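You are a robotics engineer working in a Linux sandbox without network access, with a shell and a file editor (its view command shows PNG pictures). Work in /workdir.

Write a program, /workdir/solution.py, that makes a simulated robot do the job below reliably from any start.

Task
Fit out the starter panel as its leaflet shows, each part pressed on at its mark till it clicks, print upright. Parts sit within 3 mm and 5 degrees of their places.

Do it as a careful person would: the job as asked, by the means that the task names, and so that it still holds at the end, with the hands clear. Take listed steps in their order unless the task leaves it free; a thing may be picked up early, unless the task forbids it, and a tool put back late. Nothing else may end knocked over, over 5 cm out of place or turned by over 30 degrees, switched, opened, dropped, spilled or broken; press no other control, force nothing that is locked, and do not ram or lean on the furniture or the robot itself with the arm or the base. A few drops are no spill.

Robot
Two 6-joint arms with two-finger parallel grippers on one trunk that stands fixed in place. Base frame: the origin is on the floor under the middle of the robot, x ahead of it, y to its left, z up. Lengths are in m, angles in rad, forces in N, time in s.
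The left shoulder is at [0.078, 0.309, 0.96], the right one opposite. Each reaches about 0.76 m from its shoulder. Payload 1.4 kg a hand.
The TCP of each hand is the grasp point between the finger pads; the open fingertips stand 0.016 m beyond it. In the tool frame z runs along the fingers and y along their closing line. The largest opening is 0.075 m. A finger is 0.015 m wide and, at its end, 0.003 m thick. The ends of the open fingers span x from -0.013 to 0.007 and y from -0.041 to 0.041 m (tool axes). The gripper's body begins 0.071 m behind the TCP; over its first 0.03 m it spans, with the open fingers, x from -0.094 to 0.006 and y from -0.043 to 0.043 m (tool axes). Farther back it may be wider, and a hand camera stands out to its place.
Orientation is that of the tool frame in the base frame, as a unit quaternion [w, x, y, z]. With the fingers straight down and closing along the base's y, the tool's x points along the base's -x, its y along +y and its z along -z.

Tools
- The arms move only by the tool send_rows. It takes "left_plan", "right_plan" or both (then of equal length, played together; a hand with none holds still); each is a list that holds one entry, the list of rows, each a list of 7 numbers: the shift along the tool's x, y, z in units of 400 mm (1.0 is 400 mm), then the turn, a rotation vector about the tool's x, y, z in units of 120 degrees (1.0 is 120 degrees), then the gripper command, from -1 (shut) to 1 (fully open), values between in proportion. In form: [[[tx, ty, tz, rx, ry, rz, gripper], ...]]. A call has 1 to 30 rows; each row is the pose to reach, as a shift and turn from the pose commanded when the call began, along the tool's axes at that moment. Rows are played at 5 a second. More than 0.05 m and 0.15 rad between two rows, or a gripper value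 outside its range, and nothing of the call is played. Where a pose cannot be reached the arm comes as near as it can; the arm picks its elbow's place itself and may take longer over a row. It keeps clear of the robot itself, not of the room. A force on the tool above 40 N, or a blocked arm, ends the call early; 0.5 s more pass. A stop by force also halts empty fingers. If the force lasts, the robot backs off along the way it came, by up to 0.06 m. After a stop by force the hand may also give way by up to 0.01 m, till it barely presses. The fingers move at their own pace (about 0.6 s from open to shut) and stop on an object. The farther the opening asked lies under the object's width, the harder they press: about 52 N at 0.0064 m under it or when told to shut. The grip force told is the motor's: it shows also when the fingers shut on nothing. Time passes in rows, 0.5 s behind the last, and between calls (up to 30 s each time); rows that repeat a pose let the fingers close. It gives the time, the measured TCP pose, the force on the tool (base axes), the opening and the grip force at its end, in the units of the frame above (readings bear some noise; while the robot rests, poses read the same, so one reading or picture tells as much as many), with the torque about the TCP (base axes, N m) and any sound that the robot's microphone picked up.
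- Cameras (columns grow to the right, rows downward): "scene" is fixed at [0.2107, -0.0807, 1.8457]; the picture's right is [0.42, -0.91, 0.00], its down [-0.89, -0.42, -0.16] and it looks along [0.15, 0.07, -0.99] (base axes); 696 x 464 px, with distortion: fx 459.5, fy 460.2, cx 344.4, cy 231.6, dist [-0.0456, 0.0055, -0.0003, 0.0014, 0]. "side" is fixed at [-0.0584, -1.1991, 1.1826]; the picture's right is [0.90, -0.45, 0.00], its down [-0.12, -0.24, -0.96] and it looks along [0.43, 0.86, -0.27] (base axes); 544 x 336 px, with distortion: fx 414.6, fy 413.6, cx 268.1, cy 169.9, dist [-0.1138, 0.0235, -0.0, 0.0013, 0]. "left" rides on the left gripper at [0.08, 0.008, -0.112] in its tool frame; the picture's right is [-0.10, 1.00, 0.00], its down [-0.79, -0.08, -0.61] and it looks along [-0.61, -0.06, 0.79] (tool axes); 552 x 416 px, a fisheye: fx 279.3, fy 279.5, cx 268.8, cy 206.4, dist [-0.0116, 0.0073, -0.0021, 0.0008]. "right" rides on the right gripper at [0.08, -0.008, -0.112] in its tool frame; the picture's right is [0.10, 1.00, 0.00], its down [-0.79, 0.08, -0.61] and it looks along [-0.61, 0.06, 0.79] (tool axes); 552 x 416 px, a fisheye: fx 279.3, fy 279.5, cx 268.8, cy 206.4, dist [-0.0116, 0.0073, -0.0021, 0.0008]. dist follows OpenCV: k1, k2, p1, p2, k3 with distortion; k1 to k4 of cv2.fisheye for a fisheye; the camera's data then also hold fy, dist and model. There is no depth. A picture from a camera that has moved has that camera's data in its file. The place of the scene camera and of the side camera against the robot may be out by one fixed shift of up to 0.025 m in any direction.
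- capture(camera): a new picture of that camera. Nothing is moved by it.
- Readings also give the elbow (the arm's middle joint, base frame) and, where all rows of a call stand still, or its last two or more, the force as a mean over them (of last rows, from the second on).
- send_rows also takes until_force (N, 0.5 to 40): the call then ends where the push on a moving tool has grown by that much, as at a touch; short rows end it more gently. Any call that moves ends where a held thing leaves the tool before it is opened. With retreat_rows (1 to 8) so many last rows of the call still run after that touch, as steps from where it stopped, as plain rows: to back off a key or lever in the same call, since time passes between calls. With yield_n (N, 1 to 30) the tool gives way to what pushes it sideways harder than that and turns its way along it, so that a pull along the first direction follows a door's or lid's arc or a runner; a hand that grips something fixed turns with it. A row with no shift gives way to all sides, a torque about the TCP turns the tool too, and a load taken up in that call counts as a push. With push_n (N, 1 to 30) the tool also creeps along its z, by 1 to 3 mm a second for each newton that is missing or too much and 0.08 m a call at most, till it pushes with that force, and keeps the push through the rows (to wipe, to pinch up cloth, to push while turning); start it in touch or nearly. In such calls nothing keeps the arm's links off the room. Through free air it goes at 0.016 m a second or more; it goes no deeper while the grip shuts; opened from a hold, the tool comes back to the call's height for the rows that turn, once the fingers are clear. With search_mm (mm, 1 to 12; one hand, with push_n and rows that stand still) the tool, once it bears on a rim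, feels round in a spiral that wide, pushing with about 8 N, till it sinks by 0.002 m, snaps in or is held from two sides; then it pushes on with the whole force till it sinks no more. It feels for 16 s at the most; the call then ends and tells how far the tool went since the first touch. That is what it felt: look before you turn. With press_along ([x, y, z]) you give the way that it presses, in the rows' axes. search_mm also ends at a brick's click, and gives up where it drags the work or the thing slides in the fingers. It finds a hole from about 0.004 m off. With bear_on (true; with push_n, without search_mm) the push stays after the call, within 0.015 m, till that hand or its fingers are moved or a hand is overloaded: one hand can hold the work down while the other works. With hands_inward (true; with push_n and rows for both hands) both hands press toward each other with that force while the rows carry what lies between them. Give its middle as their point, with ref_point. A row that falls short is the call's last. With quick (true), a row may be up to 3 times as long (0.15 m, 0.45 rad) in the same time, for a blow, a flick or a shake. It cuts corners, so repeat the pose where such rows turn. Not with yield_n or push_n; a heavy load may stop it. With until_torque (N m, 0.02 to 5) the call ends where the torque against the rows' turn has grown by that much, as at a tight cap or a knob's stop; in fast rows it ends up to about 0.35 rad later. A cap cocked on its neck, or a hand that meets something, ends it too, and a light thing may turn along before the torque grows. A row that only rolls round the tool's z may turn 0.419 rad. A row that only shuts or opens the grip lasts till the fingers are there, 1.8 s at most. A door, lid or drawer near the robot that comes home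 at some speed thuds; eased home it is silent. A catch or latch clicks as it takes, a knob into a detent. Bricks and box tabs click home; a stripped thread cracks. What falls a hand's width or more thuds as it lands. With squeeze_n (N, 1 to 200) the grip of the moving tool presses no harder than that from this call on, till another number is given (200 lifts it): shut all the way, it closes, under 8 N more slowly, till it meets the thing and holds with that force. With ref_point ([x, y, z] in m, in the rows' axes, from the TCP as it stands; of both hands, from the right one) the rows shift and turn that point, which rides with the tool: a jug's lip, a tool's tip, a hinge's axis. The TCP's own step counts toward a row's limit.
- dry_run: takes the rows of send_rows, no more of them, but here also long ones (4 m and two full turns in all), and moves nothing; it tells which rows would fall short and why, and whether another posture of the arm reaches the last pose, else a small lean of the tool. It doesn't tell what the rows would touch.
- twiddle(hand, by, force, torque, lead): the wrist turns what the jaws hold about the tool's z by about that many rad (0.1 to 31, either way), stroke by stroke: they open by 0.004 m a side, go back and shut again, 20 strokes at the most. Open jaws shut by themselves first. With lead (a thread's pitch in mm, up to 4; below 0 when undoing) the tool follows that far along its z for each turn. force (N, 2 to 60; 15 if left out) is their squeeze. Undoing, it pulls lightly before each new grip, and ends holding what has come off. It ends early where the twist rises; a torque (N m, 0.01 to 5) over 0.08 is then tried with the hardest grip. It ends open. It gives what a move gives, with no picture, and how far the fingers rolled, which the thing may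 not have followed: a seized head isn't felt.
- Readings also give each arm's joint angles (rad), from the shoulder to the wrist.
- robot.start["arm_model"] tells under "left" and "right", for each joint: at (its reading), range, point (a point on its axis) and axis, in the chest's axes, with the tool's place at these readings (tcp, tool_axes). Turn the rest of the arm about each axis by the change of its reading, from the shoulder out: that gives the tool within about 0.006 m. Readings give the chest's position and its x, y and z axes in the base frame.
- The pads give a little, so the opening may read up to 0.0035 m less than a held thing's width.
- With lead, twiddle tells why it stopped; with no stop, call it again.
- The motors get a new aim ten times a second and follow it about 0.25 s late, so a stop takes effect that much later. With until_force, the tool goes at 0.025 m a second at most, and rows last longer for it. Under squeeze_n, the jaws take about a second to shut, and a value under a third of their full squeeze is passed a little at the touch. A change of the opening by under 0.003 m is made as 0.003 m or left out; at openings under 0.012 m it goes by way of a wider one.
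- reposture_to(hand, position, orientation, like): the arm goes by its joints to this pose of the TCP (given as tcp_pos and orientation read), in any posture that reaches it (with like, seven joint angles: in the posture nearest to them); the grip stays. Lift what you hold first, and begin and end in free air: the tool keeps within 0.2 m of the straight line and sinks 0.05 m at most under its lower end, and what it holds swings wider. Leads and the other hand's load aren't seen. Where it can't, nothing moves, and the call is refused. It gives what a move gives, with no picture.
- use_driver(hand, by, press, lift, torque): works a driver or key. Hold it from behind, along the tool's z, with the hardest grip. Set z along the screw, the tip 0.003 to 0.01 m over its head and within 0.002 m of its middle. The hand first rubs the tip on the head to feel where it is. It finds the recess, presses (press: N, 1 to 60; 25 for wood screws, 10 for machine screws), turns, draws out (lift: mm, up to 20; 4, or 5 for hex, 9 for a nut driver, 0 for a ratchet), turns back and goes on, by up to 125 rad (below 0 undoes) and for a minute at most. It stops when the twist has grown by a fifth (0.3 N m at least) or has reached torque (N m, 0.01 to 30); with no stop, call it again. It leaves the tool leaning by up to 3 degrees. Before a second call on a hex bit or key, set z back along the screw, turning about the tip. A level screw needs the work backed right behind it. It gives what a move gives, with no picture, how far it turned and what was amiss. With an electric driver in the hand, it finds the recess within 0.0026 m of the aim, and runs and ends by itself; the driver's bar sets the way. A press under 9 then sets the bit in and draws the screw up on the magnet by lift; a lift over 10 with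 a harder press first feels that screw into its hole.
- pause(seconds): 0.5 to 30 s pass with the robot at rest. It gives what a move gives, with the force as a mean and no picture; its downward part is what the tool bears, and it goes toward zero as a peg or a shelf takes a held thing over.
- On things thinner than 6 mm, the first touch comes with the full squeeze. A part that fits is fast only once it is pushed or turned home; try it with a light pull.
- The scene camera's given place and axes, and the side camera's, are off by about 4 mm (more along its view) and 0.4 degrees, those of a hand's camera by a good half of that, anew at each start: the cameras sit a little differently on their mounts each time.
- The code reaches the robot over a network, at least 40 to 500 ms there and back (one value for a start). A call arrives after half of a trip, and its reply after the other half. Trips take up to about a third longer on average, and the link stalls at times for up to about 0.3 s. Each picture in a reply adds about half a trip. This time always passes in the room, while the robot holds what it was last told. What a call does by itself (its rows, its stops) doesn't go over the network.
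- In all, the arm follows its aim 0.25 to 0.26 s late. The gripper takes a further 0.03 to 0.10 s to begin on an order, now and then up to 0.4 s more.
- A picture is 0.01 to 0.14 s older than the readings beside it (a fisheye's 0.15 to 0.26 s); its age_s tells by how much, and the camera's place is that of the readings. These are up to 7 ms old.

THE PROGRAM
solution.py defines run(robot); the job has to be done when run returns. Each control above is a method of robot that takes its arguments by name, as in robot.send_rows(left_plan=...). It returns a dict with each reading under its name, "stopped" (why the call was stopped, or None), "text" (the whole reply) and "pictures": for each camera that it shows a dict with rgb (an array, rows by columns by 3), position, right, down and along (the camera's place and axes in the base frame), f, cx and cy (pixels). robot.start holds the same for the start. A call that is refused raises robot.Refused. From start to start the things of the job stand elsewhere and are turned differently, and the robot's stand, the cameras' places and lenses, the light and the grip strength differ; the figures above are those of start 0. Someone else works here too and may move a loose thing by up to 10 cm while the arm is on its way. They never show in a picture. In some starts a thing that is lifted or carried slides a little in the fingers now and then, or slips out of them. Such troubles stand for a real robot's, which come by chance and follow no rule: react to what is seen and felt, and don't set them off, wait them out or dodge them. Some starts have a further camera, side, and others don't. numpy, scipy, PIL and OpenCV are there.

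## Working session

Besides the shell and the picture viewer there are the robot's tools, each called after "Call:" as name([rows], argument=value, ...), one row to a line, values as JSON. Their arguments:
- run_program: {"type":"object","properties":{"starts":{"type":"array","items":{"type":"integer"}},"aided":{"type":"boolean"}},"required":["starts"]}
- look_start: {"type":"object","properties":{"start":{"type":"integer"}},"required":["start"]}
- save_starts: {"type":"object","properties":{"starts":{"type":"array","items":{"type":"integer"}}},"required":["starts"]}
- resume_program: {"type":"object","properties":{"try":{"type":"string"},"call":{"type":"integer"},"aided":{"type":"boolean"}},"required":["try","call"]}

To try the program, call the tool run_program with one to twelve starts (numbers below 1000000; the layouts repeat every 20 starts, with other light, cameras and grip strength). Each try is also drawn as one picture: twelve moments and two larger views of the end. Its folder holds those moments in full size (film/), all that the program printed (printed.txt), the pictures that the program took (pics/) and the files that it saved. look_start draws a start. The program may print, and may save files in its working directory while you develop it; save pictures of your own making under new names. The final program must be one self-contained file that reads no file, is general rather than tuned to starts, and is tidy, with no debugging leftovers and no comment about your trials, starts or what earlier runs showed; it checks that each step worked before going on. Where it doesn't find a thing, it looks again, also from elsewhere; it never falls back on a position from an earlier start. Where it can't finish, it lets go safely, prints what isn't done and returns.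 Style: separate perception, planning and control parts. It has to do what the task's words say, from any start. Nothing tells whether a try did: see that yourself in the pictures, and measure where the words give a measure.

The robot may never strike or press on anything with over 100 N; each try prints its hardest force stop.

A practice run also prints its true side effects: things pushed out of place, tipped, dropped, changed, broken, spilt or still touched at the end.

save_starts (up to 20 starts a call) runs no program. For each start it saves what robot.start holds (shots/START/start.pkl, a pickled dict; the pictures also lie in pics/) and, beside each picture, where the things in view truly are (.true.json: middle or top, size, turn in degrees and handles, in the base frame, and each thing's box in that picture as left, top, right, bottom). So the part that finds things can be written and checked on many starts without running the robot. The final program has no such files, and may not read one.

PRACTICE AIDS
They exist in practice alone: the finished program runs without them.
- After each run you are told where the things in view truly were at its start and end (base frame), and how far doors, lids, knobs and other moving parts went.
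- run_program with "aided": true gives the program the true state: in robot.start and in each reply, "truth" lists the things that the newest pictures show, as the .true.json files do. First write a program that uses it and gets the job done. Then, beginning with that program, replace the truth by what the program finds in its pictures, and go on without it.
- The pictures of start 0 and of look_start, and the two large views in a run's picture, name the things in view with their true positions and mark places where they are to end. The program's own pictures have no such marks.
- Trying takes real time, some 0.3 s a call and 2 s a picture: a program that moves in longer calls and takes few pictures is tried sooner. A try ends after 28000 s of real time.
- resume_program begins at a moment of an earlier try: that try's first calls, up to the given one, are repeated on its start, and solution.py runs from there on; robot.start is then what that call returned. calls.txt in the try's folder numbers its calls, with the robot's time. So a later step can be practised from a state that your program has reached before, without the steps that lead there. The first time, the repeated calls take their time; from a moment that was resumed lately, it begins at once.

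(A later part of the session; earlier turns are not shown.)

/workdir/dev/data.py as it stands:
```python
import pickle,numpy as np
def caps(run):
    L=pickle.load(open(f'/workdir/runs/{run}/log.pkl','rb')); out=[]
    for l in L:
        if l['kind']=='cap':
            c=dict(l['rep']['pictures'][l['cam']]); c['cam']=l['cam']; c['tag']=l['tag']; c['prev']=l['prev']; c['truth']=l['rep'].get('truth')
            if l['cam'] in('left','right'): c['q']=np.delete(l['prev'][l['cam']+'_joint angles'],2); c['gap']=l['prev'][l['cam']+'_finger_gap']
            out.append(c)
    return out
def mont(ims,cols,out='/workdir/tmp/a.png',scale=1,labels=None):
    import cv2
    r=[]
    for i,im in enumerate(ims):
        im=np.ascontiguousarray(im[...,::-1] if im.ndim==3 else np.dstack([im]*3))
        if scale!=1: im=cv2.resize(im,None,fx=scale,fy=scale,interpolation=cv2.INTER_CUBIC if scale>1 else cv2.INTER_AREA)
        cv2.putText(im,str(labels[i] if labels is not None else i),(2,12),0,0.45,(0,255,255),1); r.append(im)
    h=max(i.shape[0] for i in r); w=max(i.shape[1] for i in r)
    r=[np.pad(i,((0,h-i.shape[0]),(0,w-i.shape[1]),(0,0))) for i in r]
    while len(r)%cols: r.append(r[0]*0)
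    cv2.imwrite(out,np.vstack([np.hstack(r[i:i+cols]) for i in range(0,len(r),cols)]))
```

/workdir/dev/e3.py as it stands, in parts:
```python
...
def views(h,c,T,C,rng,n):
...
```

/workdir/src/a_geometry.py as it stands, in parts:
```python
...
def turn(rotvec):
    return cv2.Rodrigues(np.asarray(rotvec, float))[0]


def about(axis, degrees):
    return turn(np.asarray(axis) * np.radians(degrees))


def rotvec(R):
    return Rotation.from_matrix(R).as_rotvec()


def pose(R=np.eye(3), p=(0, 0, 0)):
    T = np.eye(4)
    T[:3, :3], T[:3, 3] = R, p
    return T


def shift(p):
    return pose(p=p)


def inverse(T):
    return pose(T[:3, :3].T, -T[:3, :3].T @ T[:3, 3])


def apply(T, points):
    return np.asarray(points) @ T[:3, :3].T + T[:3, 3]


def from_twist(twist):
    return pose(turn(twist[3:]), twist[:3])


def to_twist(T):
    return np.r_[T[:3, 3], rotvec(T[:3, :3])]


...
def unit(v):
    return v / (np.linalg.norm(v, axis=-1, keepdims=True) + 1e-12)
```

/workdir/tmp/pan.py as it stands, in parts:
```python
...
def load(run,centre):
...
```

View /workdir/tmp/b.png

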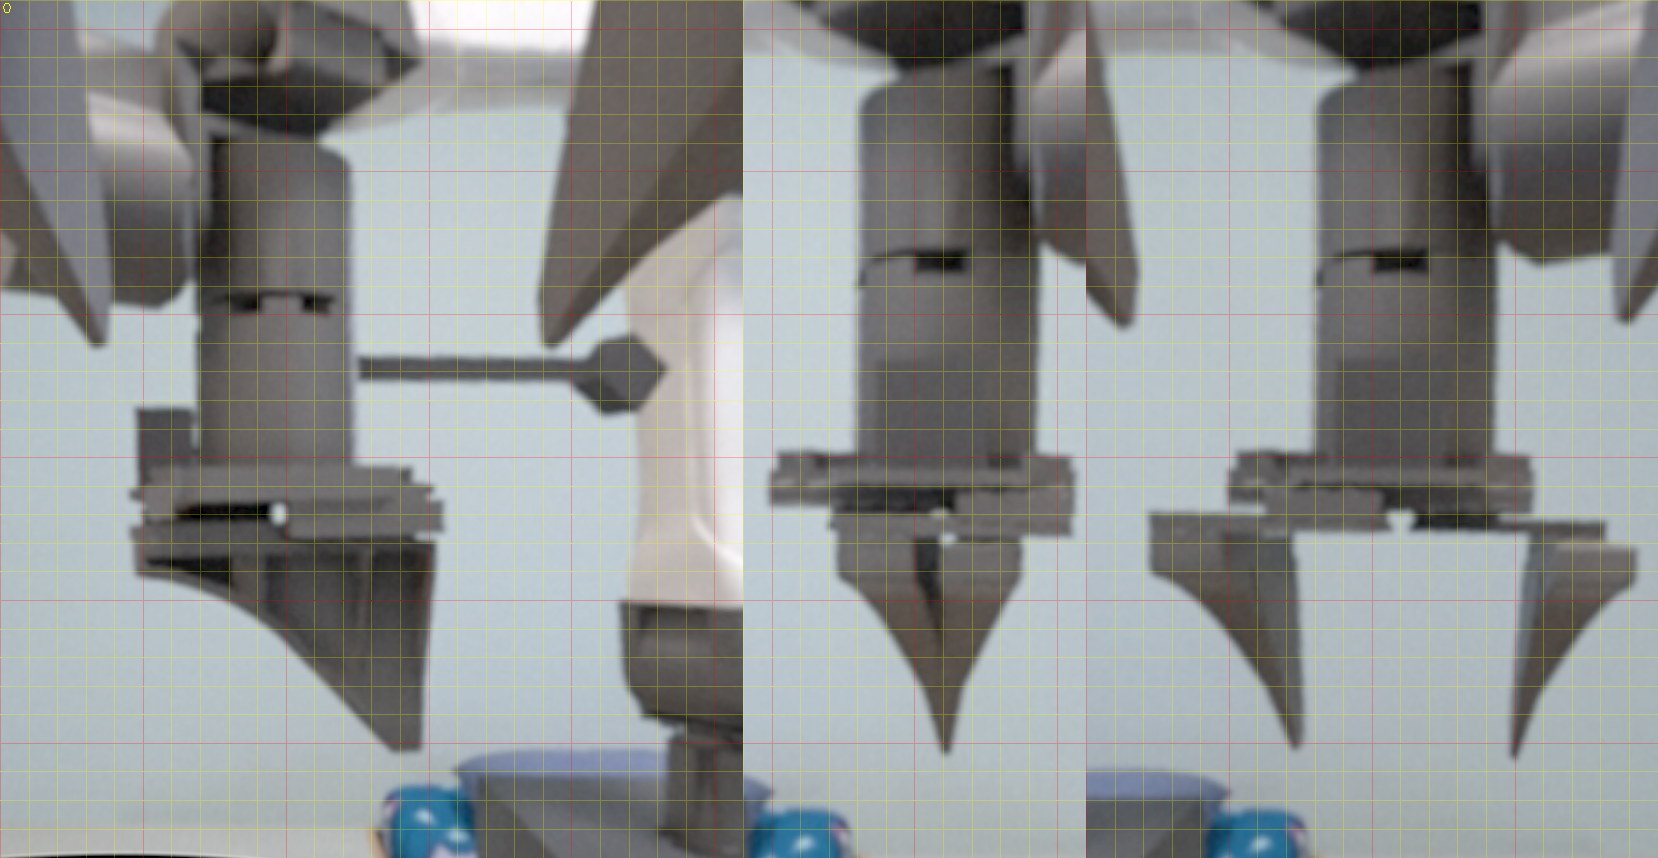

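View /workdir/tmp/a.png

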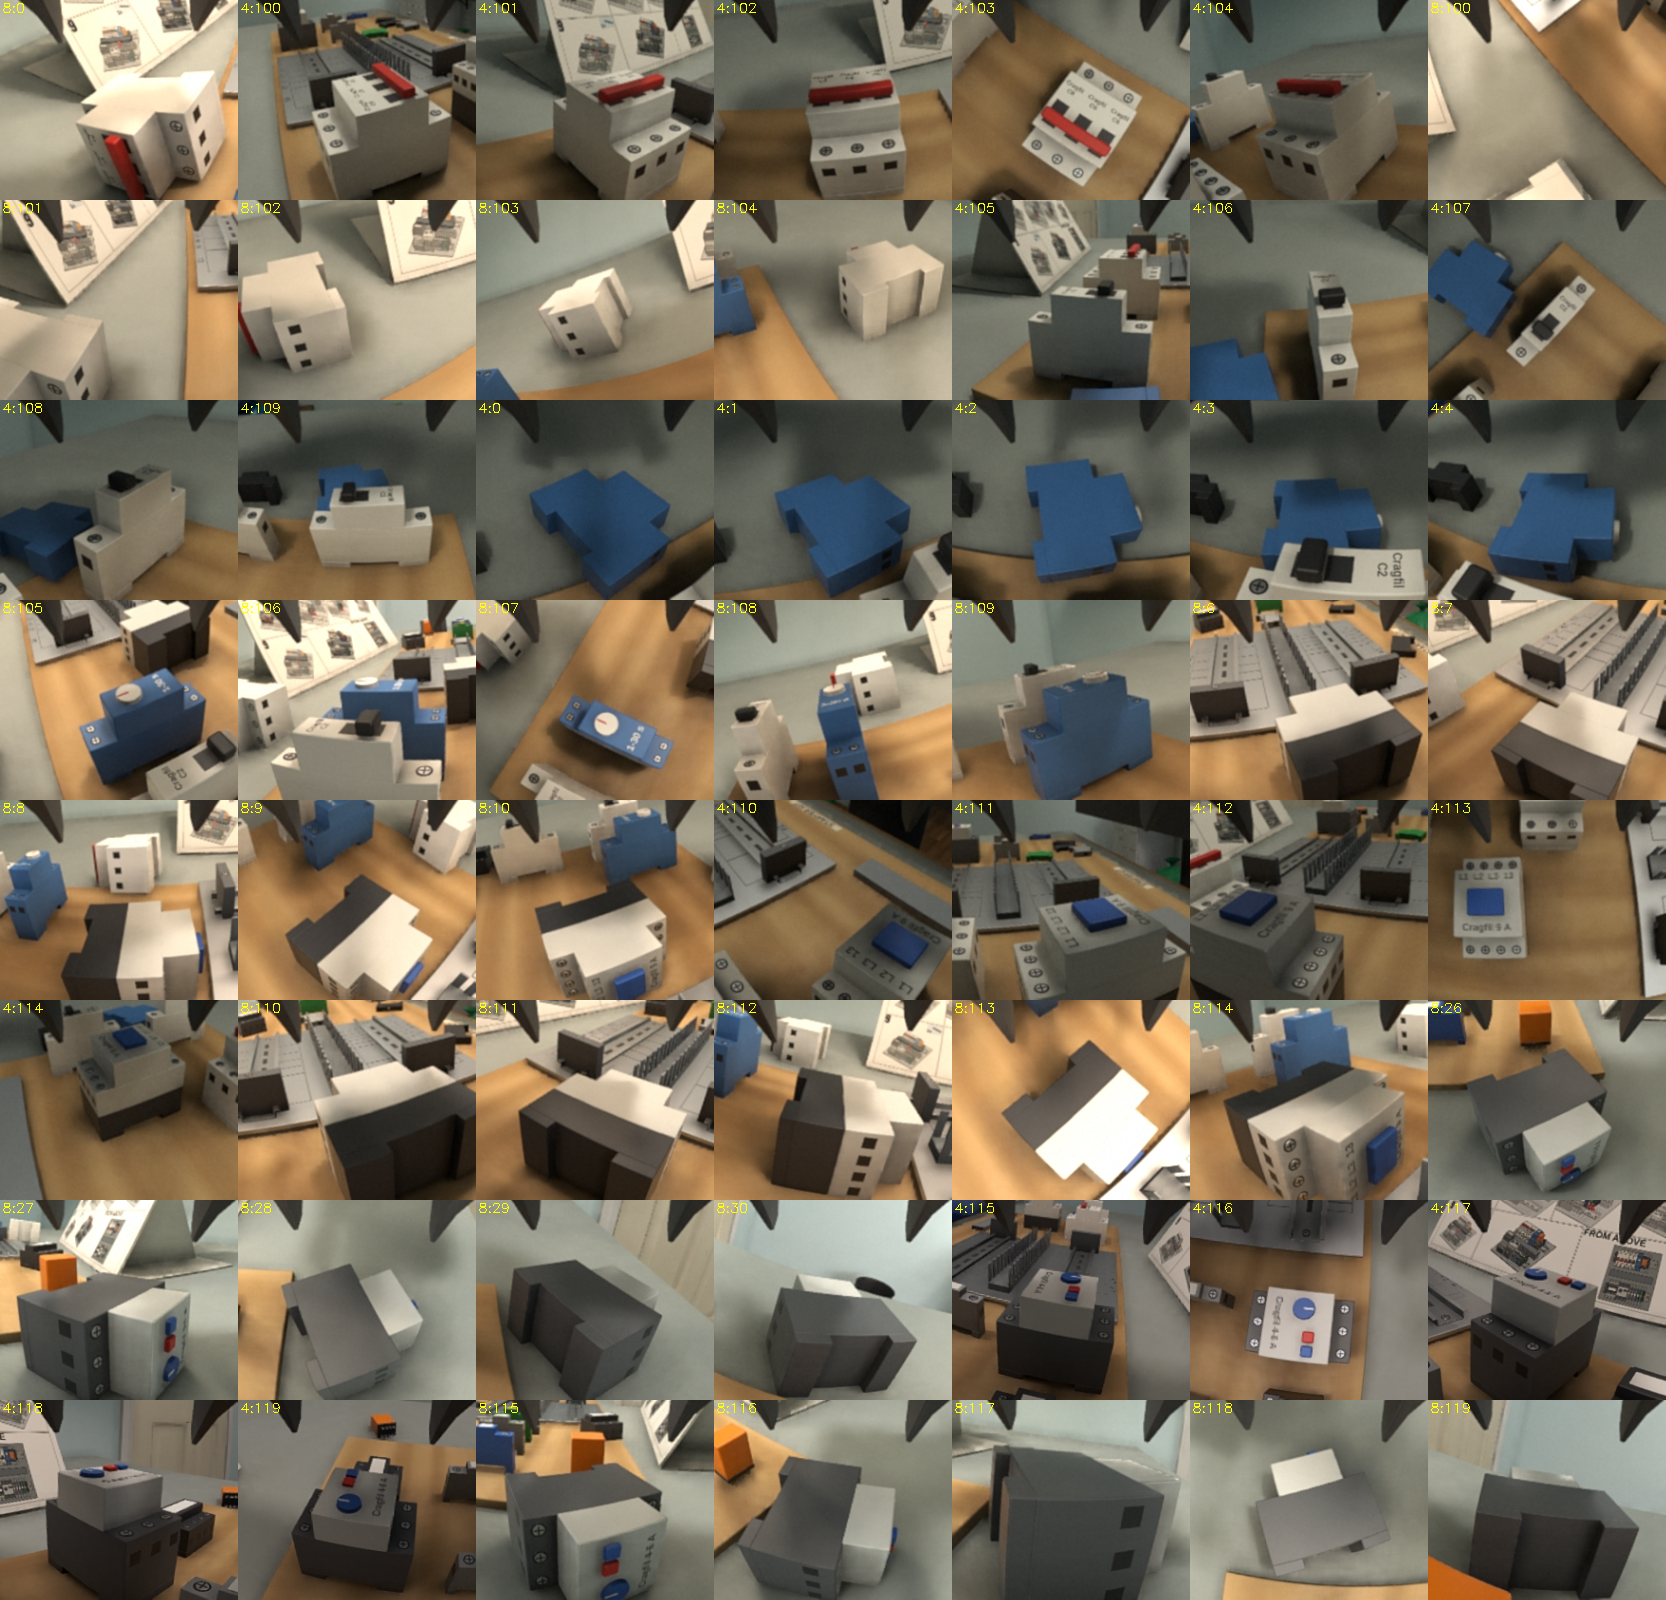

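```bash
cd /workdir; cat > src/b_shapes.py <<'E'


# =============================================================================
# Models.  Things are unions of coloured boxes, given in millimetres.
# =============================================================================

PAINTS = {
    "wood": (165, 121, 72), "table": (124, 124, 112), "steel": (160, 155, 152), "duct": (100, 100, 102),
    "white": (200, 188, 170), "light": (180, 172, 160), "grey": (135, 127, 120), "slate": (85, 82, 82),
    "black": (48, 45, 45), "ink": (35, 33, 32), "navy": (42, 88, 140), "blue": (42, 75, 150),
    "green": (48, 130, 55), "orange": (205, 100, 30), "red": (175, 45, 38), "yellow": (205, 175, 50),
}
PAINT = {name: index for index, name in enumerate(PAINTS)}
PAINT_RGB = np.array(list(PAINTS.values()), float)
CORNER_SIGNS = np.array(list(itertools.product((0, 1), repeat=3)))


def box(paint, x, y, z):
    """A box from three spans; a single number is a width centred on zero."""
    spans = [(-s / 2, s / 2) if np.isscalar(s) else sorted(s) for s in (x, y, z)]
    return PAINT[paint], np.array(spans, float).T * MM


def around(middle, width):
    return middle - width / 2, middle + width / 2


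class Shape:
    """Solid boxes, flush patches of other paint on them, and thin printed lines."""

    def __init__(self, solids, patches=(), lines=(), spacing=3 * MM):
        boxes = list(solids) + list(patches)
        self.solids = len(solids)
        self.paint = np.array([b[0] for b in boxes])
        proud = 2e-7 * np.arange(len(boxes))[:, None]
        self.lo = np.array([b[1][0] for b in boxes]) - proud
        self.hi = np.array([b[1][1] for b in boxes]) + proud
        self.low, self.high = self.lo.min(0), self.hi.max(0)
        self.middle, self.size = (self.low + self.high) / 2, self.high - self.low
        self.radius = np.linalg.norm(self.size) / 2
        self.corners = np.vstack([np.where(CORNER_SIGNS, hi, lo)
                                  for lo, hi in zip(self.lo[:self.solids], self.hi[:self.solids])])
        self._sample_edges(lines, spacing)

    def paint_at(self, points):
        """The paint at each point, -1 in the air."""
        found = np.full(len(points), -1)
        for paint, lo, hi in zip(self.paint, self.lo, self.hi):
            found[((points > lo) & (points < hi)).all(1)] = paint
        return found

    def _sample_edges(self, lines, spacing):
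        points, axes = [], []
        for (lo, hi), axis in itertools.product(zip(self.lo, self.hi), range(3)):
            count = int(round((hi[axis] - lo[axis]) / spacing))
            for signs in CORNER_SIGNS[CORNER_SIGNS[:, axis] == 0]:
                along = np.tile(np.where(signs, hi, lo), (count, 1))
                along[:, axis] += (np.arange(count) + 0.5) / max(count, 1) * (hi[axis] - lo[axis])
                points.append(along)
                axes += [axis] * count
        points, axes = np.vstack(points), np.array(axes)
        u, v = (0.1 * MM * np.eye(3)[(axes + k) % 3] for k in (1, 2))
        a, b, c, d = (self.paint_at(points + offset) for offset in (u + v, u - v, -u - v, v - u))
        exposed = np.min([a, b, c, d], 0) < 0
        seam = ((a == b) & (c == d)) | ((a == d) & (b == c))
        keep = np.flatnonzero(exposed & ~seam)
        keep = keep[np.sort(np.unique((points[keep] / (0.3 * MM)).round(), axis=0, return_index=True)[1])]
        points, tangents = [points[keep]], [np.eye(3)[axes[keep]]]
        for start, end in np.reshape(lines, (-1, 2, 3)) * MM:
            count = int(round(np.linalg.norm(end - start) / spacing))
            points.append(start + (np.arange(count)[:, None] + 0.5) / count * (end - start))
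            tangents.append(np.tile(unit(end - start), (count, 1)))
        self.edge_points, self.edge_tangents = np.vstack(points), np.vstack(tangents)
        self.edge_printed = np.arange(len(self.edge_points)) >= len(keep)

    def cast(self, origin, rays, solids_only=False):
        """First hit of each ray: its distance in ray lengths (inf for none) and the box."""
        count = self.solids if solids_only else len(self.lo)
        origin = np.broadcast_to(origin, rays.shape).astype(np.float32)
        slope = (1 / np.where(rays == 0, 1e-12, rays)).astype(np.float32)
        lo, hi = self.lo[:count].astype(np.float32), self.hi[:count].astype(np.float32)
        enter, leave = np.float32(0), np.float32(np.inf)
        for k in range(3):
            a = (lo[:, k, None] - origin[:, k]) * slope[:, k]
            b = (hi[:, k, None] - origin[:, k]) * slope[:, k]
            enter, leave = np.maximum(enter, np.minimum(a, b)), np.minimum(leave, np.maximum(a, b))
        enter[enter >= leave] = np.inf
        return enter.min(0), enter.argmin(0)

    def distance(self, points):
        """Signed distance of points (any leading dimensions) from the solid."""
        nearest = np.inf
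        x, y, z = np.moveaxis(points, -1, 0)
        for lo, hi in zip(self.lo[:self.solids], self.hi[:self.solids]):
            a, b, c = (np.abs(v - (p + q) / 2) - (q - p) / 2 for v, p, q in zip((x, y, z), lo, hi))
            outside = np.sqrt(np.maximum(a, 0) ** 2 + np.maximum(b, 0) ** 2 + np.maximum(c, 0) ** 2)
            nearest = np.minimum(nearest, outside + np.minimum(np.maximum(np.maximum(a, b), c), 0))
        return nearest


class Body:
    """A shape at a pose in the world."""

    def __init__(self, shape, T):
        self.shape, self.T = shape, T

    @property
    def middle(self):
        return apply(self.T, self.shape.middle)

    @property
    def corners(self):
        return apply(self.T, self.shape.corners)

    def distance(self, points):
        return self.shape.distance(apply(inverse(self.T), points))


def cast(bodies, origin, rays, solids_only=False):
    """First hit of unit rays from one origin: distance, paint and index of the body (-1 for none)."""
    depth = np.full(len(rays), np.inf)
    paint, owner = np.full((2, len(rays)), -1)
    for index, body in enumerate(bodies):
        to_middle = body.middle - origin
        near = np.flatnonzero(to_middle @ to_middle - (rays @ to_middle) ** 2 < body.shape.radius ** 2)
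        if len(near):
            hit, which = body.shape.cast(apply(inverse(body.T), origin), rays[near] @ body.T[:3, :3], solids_only)
            first = hit < depth[near]
            near = near[first]
            depth[near], paint[near], owner[near] = hit[first], body.shape.paint[which[first]], index
    return depth, paint, owner
E
cat > src/e_vision.py <<'E'


# =============================================================================
# Perception: pictures, and fitting the models' edges to them
# =============================================================================

class View:
    """One picture with its lens, its camera's pose in the world and its usable pixels."""

    def __init__(self, picture, T):
        self.rgb = np.asarray(picture["rgb"], np.float32)
        self.T = T
        self.fisheye = picture.get("model") == "fisheye"
        self.focal = np.array([picture["f"], picture.get("fy", picture["f"])])
        self.centre = np.array([picture["cx"], picture["cy"]])
        self.dist = np.array(picture.get("dist", np.zeros(5)), float)
        self.usable = np.zeros(self.rgb.shape[:2], np.uint8)
        self.usable[2:-2, 2:-2] = 1
        if self.fisheye:
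            rows, columns = np.indices(self.usable.shape)
            self.usable[np.hypot(columns - self.centre[0], rows - self.centre[1]) > 0.97 * self.focal[0]] = 0

    @property
    def eye(self):
        return self.T[:3, 3]

    def project(self, points):
        x, y, z = np.moveaxis((points - self.eye) @ self.T[:3, :3], -1, 0)
        k = self.dist
        if self.fisheye:
            r = np.hypot(x, y) + 1e-12
            t = np.minimum(np.arctan2(r, z), 1.6)
            s = t * t
            scale = t * (1 + s * (k[0] + s * (k[1] + s * (k[2] + s * k[3])))) / r
            u, v = x * scale, y * scale
        else:
            z = np.maximum(z, 0.5 * np.hypot(x, y) + 1e-9)
            x, y = x / z, y / z
            s = x * x + y * y
            scale = 1 + s * (k[0] + s * (k[1] + s * k[4]))
            u = x * scale + 2 * k[2] * x * y + k[3] * (s + 2 * x * x)
            v = y * scale + k[2] * (s + 2 * y * y) + 2 * k[3] * x * y
        return np.stack([u, v], -1) * self.focal + self.centre

    def rays(self, pixels):
        K = np.array([[self.focal[0], 0, self.centre[0]], [0, self.focal[1], self.centre[1]], [0, 0, 1]])
        undistort = cv2.fisheye.undistortPoints if self.fisheye else cv2.undistortPoints
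        flat = undistort(np.array(pixels, float).reshape(-1, 1, 2), K, self.dist)[:, 0]
        return unit(np.c_[flat, np.ones(len(flat))]) @ self.T[:3, :3].T

    def sees(self, points):
        return lookup(self.usable, self.project(points)) > 0

    def block(self, corners, margin=2):
        """Rule out the pixels that a convex solid with these corners covers."""
        share = np.linspace(0, 1, 7)[:, None, None, None]
        pixels = self.project((corners[:, None] * share + corners[None] * (1 - share)).reshape(-1, 3))
        hull = cv2.convexHull(pixels.round().astype(np.int32))
        cv2.fillConvexPoly(self.usable, hull, 0)
        cv2.polylines(self.usable, [hull], True, 0, 2 * margin)


def lookup(image, pixels):
    """Nearest-pixel values; places beyond the picture read its border."""
    columns = np.clip(pixels[..., 0] + 0.5, 0, image.shape[1] - 1).astype(int)
    rows = np.clip(pixels[..., 1] + 0.5, 0, image.shape[0] - 1).astype(int)
    return image[rows, columns]


class Outline:
    """The edge samples of some bodies that one view shows, and the contrast due at each."""

    STEP = 0.5

    def __init__(self, view, bodies, others):
        self.view = view
        points = np.vstack([apply(b.T, b.shape.edge_points) for b in bodies])
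        tangents = np.vstack([b.shape.edge_tangents @ b.T[:3, :3].T for b in bodies])
        printed = np.concatenate([b.shape.edge_printed for b in bodies])
        everything = list(bodies) + list(others)
        reach = np.linalg.norm(points - view.eye, axis=1)
        rays = (points - view.eye) / reach[:, None]
        across = np.cross(rays, tangents)
        length = np.linalg.norm(across, axis=1)
        keep = np.flatnonzero(view.sees(points) & (length > 0.25))
        keep = keep[cast(everything, view.eye, rays[keep], True)[0] > reach[keep] - 1.2 * MM]
        self.points, self.tangents, self.printed = points[keep], tangents[keep], printed[keep]
        aside = unit(across[keep]) * 1.3 / view.focal[0]
        (_, before, _), (_, after, _) = (cast(everything, view.eye, unit(rays[keep] + s * aside)) for s in (-1, 1))
        known = (before >= 0) & (after >= 0)
        contrast = np.log((PAINT_RGB[after] + 15) / (PAINT_RGB[before] + 15)) * known[:, None]
        brightness = contrast.mean(1)
        hue = contrast - brightness[:, None]
        self.brighter = np.sign(brightness) * (np.abs(brightness) > 0.75)
        self.hue = unit(hue) * (np.linalg.norm(hue, axis=1, keepdims=True) > 0.2)
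        self.weight = length[keep] * np.where((before != after) | self.printed, 1.0, 0.5)

    def measure(self, G, frame, reach):
        """With the bodies moved by G: how each sample shifts across its edge (pixels) for a twist
        about `frame`, and the edge strength (0 to 1) in steps across it, up to `reach` pixels."""
        view = self.view
        points, tangents = apply(G, self.points), self.tangents @ G[:3, :3].T
        across = unit(np.cross(points - view.eye, tangents))
        pixels, ahead, beside = view.project(np.array([points, points + 1e-4 * tangents, points + 1e-4 * across]))
        along = unit(ahead - pixels)
        normal = along[:, ::-1] * (1, -1)
        gain = ((beside - pixels) * normal).sum(1, keepdims=True) / 1e-4
        normal = normal * np.sign(gain)
        push = (np.abs(gain) * across) @ frame[:3, :3]
        jacobian = np.c_[push, np.cross(apply(inverse(frame), points), push)]

        offsets = np.arange(-reach - 3, reach + 3.01, self.STEP)
        grid = pixels[:, None] + normal[:, None] * offsets[:, None]
        profile = sum(cv2.remap(view.rgb, (grid + k * along[:, None]).astype(np.float32), None, cv2.INTER_LINEAR)
                      for k in (-1.2, 0, 1.2)) / 3
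        taps = np.arange(-4, 5)
        kernel = taps * np.exp(-taps ** 2 / 5.0)
        slope = cv2.filter2D(profile, -1, (kernel / (kernel @ taps) / self.STEP)[None])
        slope /= cv2.blur(profile, (25, 1), borderType=cv2.BORDER_REPLICATE) + 15
        brightness = slope.mean(2)
        wrong_way = brightness * self.brighter[:, None] < 0
        strength = np.abs(brightness) * np.where(wrong_way, 0.15, 1.0)
        hue_change = np.einsum("nkc,nc->nk", slope, self.hue)
        strength = np.maximum(strength * np.where(self.hue.any(1), 0.5, 1.0)[:, None] + 1.2 * hue_change, 0)
        if self.printed.any():
            level = cv2.GaussianBlur(profile[self.printed].mean(2), (5, 1), 1.0) + 15
            rims = np.roll(level, 4, 1), np.roll(level, -4, 1)
            strength[self.printed] = np.maximum((rims[0] + rims[1] - np.abs(rims[0] - rims[1]) / 2) / 2 / level - 1, 0)
        strength = strength * lookup(view.usable, grid)
        return jacobian, (strength / (strength + 0.06))[:, 6:-6]

    @classmethod
    def peaks(cls, strength, spread):
        """Offset and height of the most likely edge along each profile."""
        offsets = (np.arange(strength.shape[1]) - strength.shape[1] // 2)[1:-1] * cls.STEP
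        left, middle, right = strength[:, :-2], strength[:, 1:-1], strength[:, 2:]
        crest = (middle >= left) & (middle > right)
        best = (middle ** 2 * crest * np.exp(-0.5 * (offsets / spread) ** 2)).argmax(1)
        left, middle, right, crest = (a[np.arange(len(best)), best] for a in (left, middle, right, crest))
        fraction = np.clip(0.5 * (left - right) / (left - 2 * middle + right - 1e-9), -1, 1)
        return offsets[best] + cls.STEP * fraction, middle * crest


class Fit:
    """Moves bodies as one till their edges lie on those in the views.

    `sigma` is how far they may be out, as a twist about `frame`.  Afterwards G is the motion in the
    world, `match` the share of the edges that were found and `information` what the edges tell
    about the twist."""

    def __init__(self, views, bodies, others, frame, sigma, outline=Outline):
        self.frame, self.sigma = frame, np.asarray(sigma, float)
        self.twist, self.information = np.zeros(6), np.zeros((6, 6))
        self.match = self.support = 0.0
        for searching in (True, False):
            moved = [Body(b.shape, self.G @ b.T) for b in bodies]
            self.traced_at = self.G
            self.outlines = [o for o in (outline(v, moved, others) for v in views) if len(o.points) > 5]
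            if not self.outlines:
                return
            self.weight = np.concatenate([o.weight for o in self.outlines])
            if searching:
                self._search()
            for spread in (3.0, 2.0) if searching else (1.5, 1.0):
                self._refine(spread)

    @property
    def G(self):
        return self.frame @ from_twist(self.twist) @ inverse(self.frame)

    @property
    def covariance(self):
        return np.linalg.inv(self.information + np.diag(self.sigma ** -2.0))

    def _measure(self, reach):
        results = [o.measure(self.G @ inverse(self.traced_at), self.frame, reach) for o in self.outlines]
        return np.vstack([r[0] for r in results]), np.vstack([r[1] for r in results])

    def _search(self):
        """Random search over the whole range of doubt, so that nearby wrong edges don't trap the fit."""
        doubt = np.percentile(np.linalg.norm(self._measure(1)[0] * self.sigma, axis=1), 80)
        if doubt < 1:
            return
        reach = int(min(2.5 * doubt + 2, 36))
        jacobian, strength = self._measure(reach)
        pick = slice(None, None, len(jacobian) // 300 + 1)
        jacobian, strength, weight = jacobian[pick] * self.sigma, strength[pick], self.weight[pick]
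        random = np.random.default_rng(0)
        best = np.zeros((1, 6))
        for scale in (1.0, 0.5, 0.25, 0.12):
            blur = max(0.6, 0.3 * scale * min(doubt, 12)) / Outline.STEP
            soft = cv2.dilate(strength.astype(np.float32) ** 2, np.ones((1, 2 * int(blur / 2) + 1)))
            soft = cv2.GaussianBlur(soft, (6 * int(blur) + 1, 1), blur)
            soft[:, [0, -1]] = 0
            trials = np.vstack([best, best[random.integers(len(best), size=500)] + scale * random.normal(size=(500, 6))])
            index = np.clip((trials @ jacobian.T + reach) / Outline.STEP + 0.5, 0, soft.shape[1] - 1).astype(int)
            score = soft[np.arange(len(soft)), index] @ weight / weight.sum() - 0.003 * (trials ** 2).sum(1)
            best = trials[np.argsort(-score)[:10]]
        self.twist = best[0] * self.sigma

    def _refine(self, spread):
        jacobian, strength = self._measure(int(2 * spread + 1))
        offsets, height = Outline.peaks(strength, spread)
        trust = self.weight * np.clip((height - 0.12) / 0.3, 0, 1)
        noise = 0.4 ** 2 * max(3.0, trust.sum() / 60)
        step = np.zeros(6)
        for _ in range(4):
            weight = trust / (1 + ((offsets - jacobian @ step) / (0.6 * spread)) ** 2) ** 2 / noise
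            self.information = jacobian.T @ (weight[:, None] * jacobian)
            step = self.covariance @ (jacobian.T @ (weight * offsets) - self.twist / self.sigma ** 2)
        self.twist = to_twist(from_twist(step) @ from_twist(self.twist))
        self.support = trust @ np.exp(-0.5 * ((offsets - jacobian @ step) / 0.7) ** 2)
        self.match = self.support / self.weight.sum()
E
cat > dev/build.sh <<'E'
#!/bin/bash
cd /workdir; cat src/[a-z]_*.py > dev/lib.py
E
chmod +x dev/build.sh; dev/build.sh
cat > tmp/dims.py <<'E'
import sys; sys.path[:0]=['dev','tmp']
from lib import *
def feet(pt,p): return [box(pt,p['w'],(s*p['nw']/2,s*p['l']/2),(0,p['nh'])) for s in(-1,1)]
def breaker(p,col): return feet('white',p)+[box('white',p['w'],p['l'],(p['nh'],p['h1'])),box('white',p['w'],p['l2'],(p['h1'],p['h2'])),box(col,p['tw'],(p['t0'],p['t1']),(p['h2'],p['h3']))],[]
def term(p,c,lab): return feet(c,p)+[box(c,p['w'],p['l'],(p['nh'],p['h1'])),box(c,p['w'],p['l2'],(p['h1'],p['h2']))],[box(lab,p['lw'],p['ll'],(p['h2']-1,p['h2']))]
TD=dict(w=12,l=50,nw=36,nh=6,h1=34,l2=16,h2=42,lw=9,ll=11)
M={
'wide breaker':(lambda p:breaker(p,'red'),dict(w=53,l=80,nw=36,nh=6,h1=46,l2=45,h2=68,h3=74,tw=48,t0=-13,t1=-5)),
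'narrow breaker':(lambda p:breaker(p,'black'),dict(w=17.6,l=80,nw=36,nh=6,h1=46,l2=45,h2=68,h3=74,tw=12,t0=-13,t1=-5)),
'blue timer':(lambda p:(feet('navy',p)+[box('navy',p['w'],p['l'],(p['nh'],p['h1'])),box('navy',p['w'],p['l2'],(p['h1'],p['h2'])),box('white',p['d'],around(p['dy'],p['d']),(p['h2'],p['h3']))],[]),dict(w=22,l=80,nw=36,nh=6,h1=46,l2=45,h2=67,h3=70,d=13,dy=6)),
'rail contactor':(lambda p:(feet('slate',p)+[box('slate',p['w'],p['l'],(p['nh'],p['h0'])),box('light',p['w'],p['l'],(p['h0'],p['h1'])),box('light',p['w'],p['l2'],(p['h1'],p['h2'])),box('blue',p['bw'],around(p['by'],p['bl']),(p['h2'],p['h3']))],[]),dict(w=45,l=76,nw=36,nh=6,h0=30,h1=56,l2=46,h2=76,h3=79,bw=22,bl=16,by=0)),
'overload relay':(lambda p:(feet('slate',p)+[box('slate',p['w'],p['l'],(p['nh'],p['h1'])),box('light',p['w'],p['l2'],(p['h1'],p['h2'])),box('blue',around(p['dx'],12),around(p['dy'],12),(p['h2'],p['h3'])),box('red',around(p['rx'],7),around(p['ry'],7),(p['h2'],p['h3'])),box('blue',around(p['bx'],7),around(p['ry'],7),(p['h2'],p['h3']))],[]),dict(w=45,l=72,nw=36,nh=6,h1=46,l2=44,h2=70,h3=73,dx=-9,dy=5,rx=7,ry=8,bx=15)),
'relay socket':(lambda p:(feet('black',p)+[box('black',p['w'],p['l'],(p['nh'],p['h1'])),box('black',p['w'],p['l2'],(p['h1'],p['h2']))],[]),dict(w=27,l=58,nw=36,nh=6,h1=21,l2=32,h2=30)),
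'black contact block':(lambda p:([box('black',p['w'],p['l'],(0,p['h1'])),box('black',p['w'],p['l2'],(p['h1'],p['h2']))],[box('white',p['lw'],p['ll'],(p['h2']-1,p['h2']))]),dict(w=44,l=46,h1=24,l2=20,h2=32,lw=35,ll=12)),
'orange relay':(lambda p:([box('black',p['w'],p['l'],(p['h0'],p['h1'])),box('orange',p['w2'],p['l2'],(p['h1'],41))]+[box('steel',around(s*p['px'],1),around(k*p['py'],3),(0,p['h0'])) for s in(-1,1) for k in(-1.5,-.5,.5,1.5)],[]),dict(w=21,l=27,w2=21,l2=27,h0=6,h1=9,px=5,py=6)),
'grey terminal':(lambda p:term(p,'grey','white'),dict(TD)),'green terminal':(lambda p:term(p,'green','yellow'),dict(TD)),'blue terminal':(lambda p:term(p,'blue','white'),dict(TD)),
'end stop':(lambda p:(feet('black',p)+[box('black',p['w'],p['l'],(p['nh'],p['h1']))],[]),dict(w=9.5,l=48,nw=36,nh=6,h1=32)),
}
def overlay(v,bodies,others=(),crop=None,scale=2):
    o=Outline(v,bodies,others); uv=v.project(o.points)
    if crop is None:
        c=v.project(bodies[0].middle).astype(int); crop=(c[0]-100,c[1]-100,200,200)
    x,y,w,h=crop
    im=cv2.warpAffine(v.rgb.clip(0,255).astype('u1'),np.array([[scale,0,-x*scale],[0,scale,-y*scale]],float),(int(w*scale),int(h*scale)),flags=cv2.INTER_CUBIC)
    for u in (uv-(x,y))*scale: cv2.circle(im,tuple((u*8).round().astype(int)),7,(255,0,255),-1,cv2.LINE_AA,3)
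    return im
if __name__=='__main__':
    from v1 import *
    import json
    OUT={}
    for name,(fn,p) in M.items():
        sh=Shape(*fn(p)); res=[]
        for c in ALL:
            if c['tag']!=name: continue
            v=View(c,pose(np.c_[c['right'],c['down'],c['along']],c['position'])); v.T[:3,:3]=turn(rotvec(v.T[:3,:3])); v.usable[215:]=0
            tt=[t for t in c['truth'] if t['name']==name]
            if not tt: continue
            t=min(tt,key=lambda t:np.linalg.norm(v.project(np.array(t['centre']))-(275,85)))
            if np.linalg.norm(v.project(np.array(t['centre']))-(275,85))>70: continue
            z=t['foot_top_z'][0]; ground=[Body(Shape([box('wood' if z>.725 else 'table',2000,2000,(-30,-15))],spacing=5),shift([0,0,z]))] if t['tilt'] in(0,90) else []
            Rs=[about(Z,t['yaw'])] if t['tilt']<45 else [about(Z,a)@about(Y,s*t['tilt']) for a in range(0,360,20) for s in((-1,1) if name[:4] in('wide','blue','over') else (1,))]
            best=None
            for R in Rs:
              for d in ([(0,0,0)] if len(Rs)>1 else [(0,0,0),(.01,0,0),(-.01,0,0),(0,.01,0),(0,-.01,0)]):
                ce=np.array(t['centre'])+d; b=Body(sh,pose(R,ce-R@sh.middle))
                f=Fit([v],[b],ground,shift(ce),[.008,.008,.006,.07,.07,.12]); b.T=f.G@b.T
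                if f.match>.25: f=Fit([v],[b],ground,shift(b.middle),[.003,.003,.004,.07,.07,.07]); b.T=f.G@b.T
                if best is None or f.support>best[0].support: best=(f,b)
            res.append((c['id'],v,best[1].T,best[0].match,ground))
        print(name,[(r[0],round(r[3],2)) for r in res]); OUT[name]=res
    pickle.dump(OUT,open('tmp/dims.pkl','wb'))
E
time python3 tmp/dims.py | sed 's/np.float64//g'
```

```text
Traceback (most recent call last):
  File "/workdir/tmp/dims.py", line 40, in <module>
    z=t['foot_top_z'][0]; ground=[Body(Shape([box('wood' if z>.725 else 'table',2000,2000,(-30,-15))],spacing=5),shift([0,0,z]))] if t['tilt'] in(0,90) else []
                                       ~~~~~^^^^^^^^^^^^^^^^^^^^^^^^^^^^^^^^^^^^^^^^^^^^^^^^^^^^^^^^^^^^^^^^^^^^
  File "/workdir/dev/lib.py", line 104, in __init__
    self._sample_edges(lines, spacing)
    ~~~~~~~~~~~~~~~~~~^^^^^^^^^^^^^^^^
  File "/workdir/dev/lib.py", line 123, in _sample_edges
    u, v = (0.1 * MM * np.eye(3)[(axes + k) % 3] for k in (1, 2))
    ^^^^
  File "/workdir/dev/lib.py", line 123, in <genexpr>
    u, v = (0.1 * MM * np.eye(3)[(axes + k) % 3] for k in (1, 2))
                       ~~~~~~~~~^^^^^^^^^^^^^^^^
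IndexError: arrays used as indices must be of integer (or boolean) type

real	0m2.384s
user	0m3.908s
sys	0m0.169s
```

```bash
cd /workdir; export OPENBLAS_NUM_THREADS=1; sed -i 's/spacing=5/spacing=1/' tmp/dims.py; time python3 tmp/dims.py | sed 's/np.float64//g'
cat > tmp/dims2.py <<'E'
from dims import *
from data import *
OUT=pickle.load(open('tmp/dims.pkl','rb'))
ims=[];lab=[]
for name,res in OUT.items():
    sh=Shape(*M[name][0](M[name][1]))
    for r in sorted(res,key=lambda r:-r[3])[:5:2][:2 if 'term' in name or 'stop' in name or 'nar' in name or 'oran' in name else 3]: ims.append(overlay(r[1],[Body(sh,r[2])],scale=1.4)); lab.append(f'{r[0]} {r[3]:.2f}')
mont(ims,6,labels=lab)
E
python3 tmp/dims2.py
```

```text
wide breaker [('8:0', (0.64)), ('4:100', (0.64)), ('4:101', (0.66)), ('4:102', (0.61)), ('4:103', (0.82)), ('4:104', (0.51)), ('8:103', (0.73)), ('8:104', (0.72))]
narrow breaker [('4:105', (0.76)), ('4:106', (0.71)), ('4:107', (0.81)), ('4:108', (0.65)), ('4:109', (0.66))]
blue timer [('4:0', (0.8)), ('4:1', (0.75)), ('4:2', (0.8)), ('4:3', (0.53)), ('4:4', (0.7)), ('8:105', (0.79)), ('8:106', (0.53)), ('8:107', (0.73)), ('8:108', (0.81)), ('8:109', (0.73))]
rail contactor [('8:6', (0.7)), ('8:7', (0.69)), ('8:8', (0.7)), ('8:9', (0.69)), ('8:10', (0.65)), ('4:111', (0.67)), ('4:113', (0.7)), ('4:114', (0.66)), ('8:110', (0.68)), ('8:111', (0.72)), ('8:112', (0.68)), ('8:113', (0.78)), ('8:114', (0.61))]
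overload relay [('8:26', (0.58)), ('8:27', (0.61)), ('8:28', (0.54)), ('8:29', (0.68)), ('8:30', (0.72)), ('4:115', (0.65)), ('4:116', (0.69)), ('4:117', (0.59)), ('4:118', (0.59)), ('4:119', (0.6)), ('8:115', (0.56)), ('8:116', (0.58)), ('8:117', (0.42)), ('8:118', (0.61)), ('8:119', (0.7))]
relay socket [('4:5', (0.67)), ('4:6', (0.68)), ('4:7', (0.71)), ('4:8', (0.68)), ('4:9', (0.73)), ('8:1', (0.76)), ('8:2', (0.76)), ('8:3', (0.79)), ('8:4', (0.82)), ('8:5', (0.68))]
black contact block [('4:20', (0.73)), ('4:21', (0.69)), ('4:22', (0.84)), ('4:23', (0.59)), ('4:24', (0.86)), ('8:36', (0.72)), ('8:37', (0.78)), ('8:38', (0.7)), ('8:39', (0.87)), ('8:40', (0.71)), ('6:10', (0.66)), ('6:11', (0.77)), ('6:12', (0.66)), ('6:13', (0.71)), ('6:14', (0.73))]
orange relay [('4:25', (0.77)), ('4:26', (0.66)), ('4:27', (0.76)), ('4:28', (0.59)), ('4:29', (0.61)), ('8:31', (0.67)), ('8:32', (0.7)), ('8:33', (0.64)), ('8:34', (0.84)), ('8:35', (0.74)), ('6:5', (0.53)), ('6:6', (0.61)), ('6:7', (0.67)), ('6:8', (0.59)), ('6:9', (0.57))]
grey terminal [('4:12', (0.75)), ('4:13', (0.71)), ('4:14', (0.71)), ('4:15', (0.7)), ('6:110', (0.46)), ('6:111', (0.79)), ('6:112', (0.66)), ('6:113', (0.78)), ('6:114', (0.6))]
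green terminal [('4:16', (0.74)), ('4:17', (0.71)), ('4:18', (0.68)), ('4:19', (0.74)), ('8:46', (0.53)), ('8:47', (0.59)), ('8:48', (0.77)), ('8:49', (0.69)), ('8:50', (0.59))]
blue terminal [('8:41', (0.67)), ('8:42', (0.64)), ('8:43', (0.66)), ('8:44', (0.61)), ('8:45', (0.71)), ('6:115', (0.6)), ('6:116', (0.7)), ('6:117', (0.62)), ('6:118', (0.61)), ('6:119', (0.65))]
end stop [('4:30', (0.84)), ('4:31', (0.89)), ('4:32', (0.87)), ('4:34', (0.9)), ('6:0', (0.87)), ('6:1', (0.86)), ('6:2', (0.75)), ('6:3', (0.67)), ('6:4', (0.76))]
real	1m9.862s
user	1m7.324s
sys	0m1.948s
```

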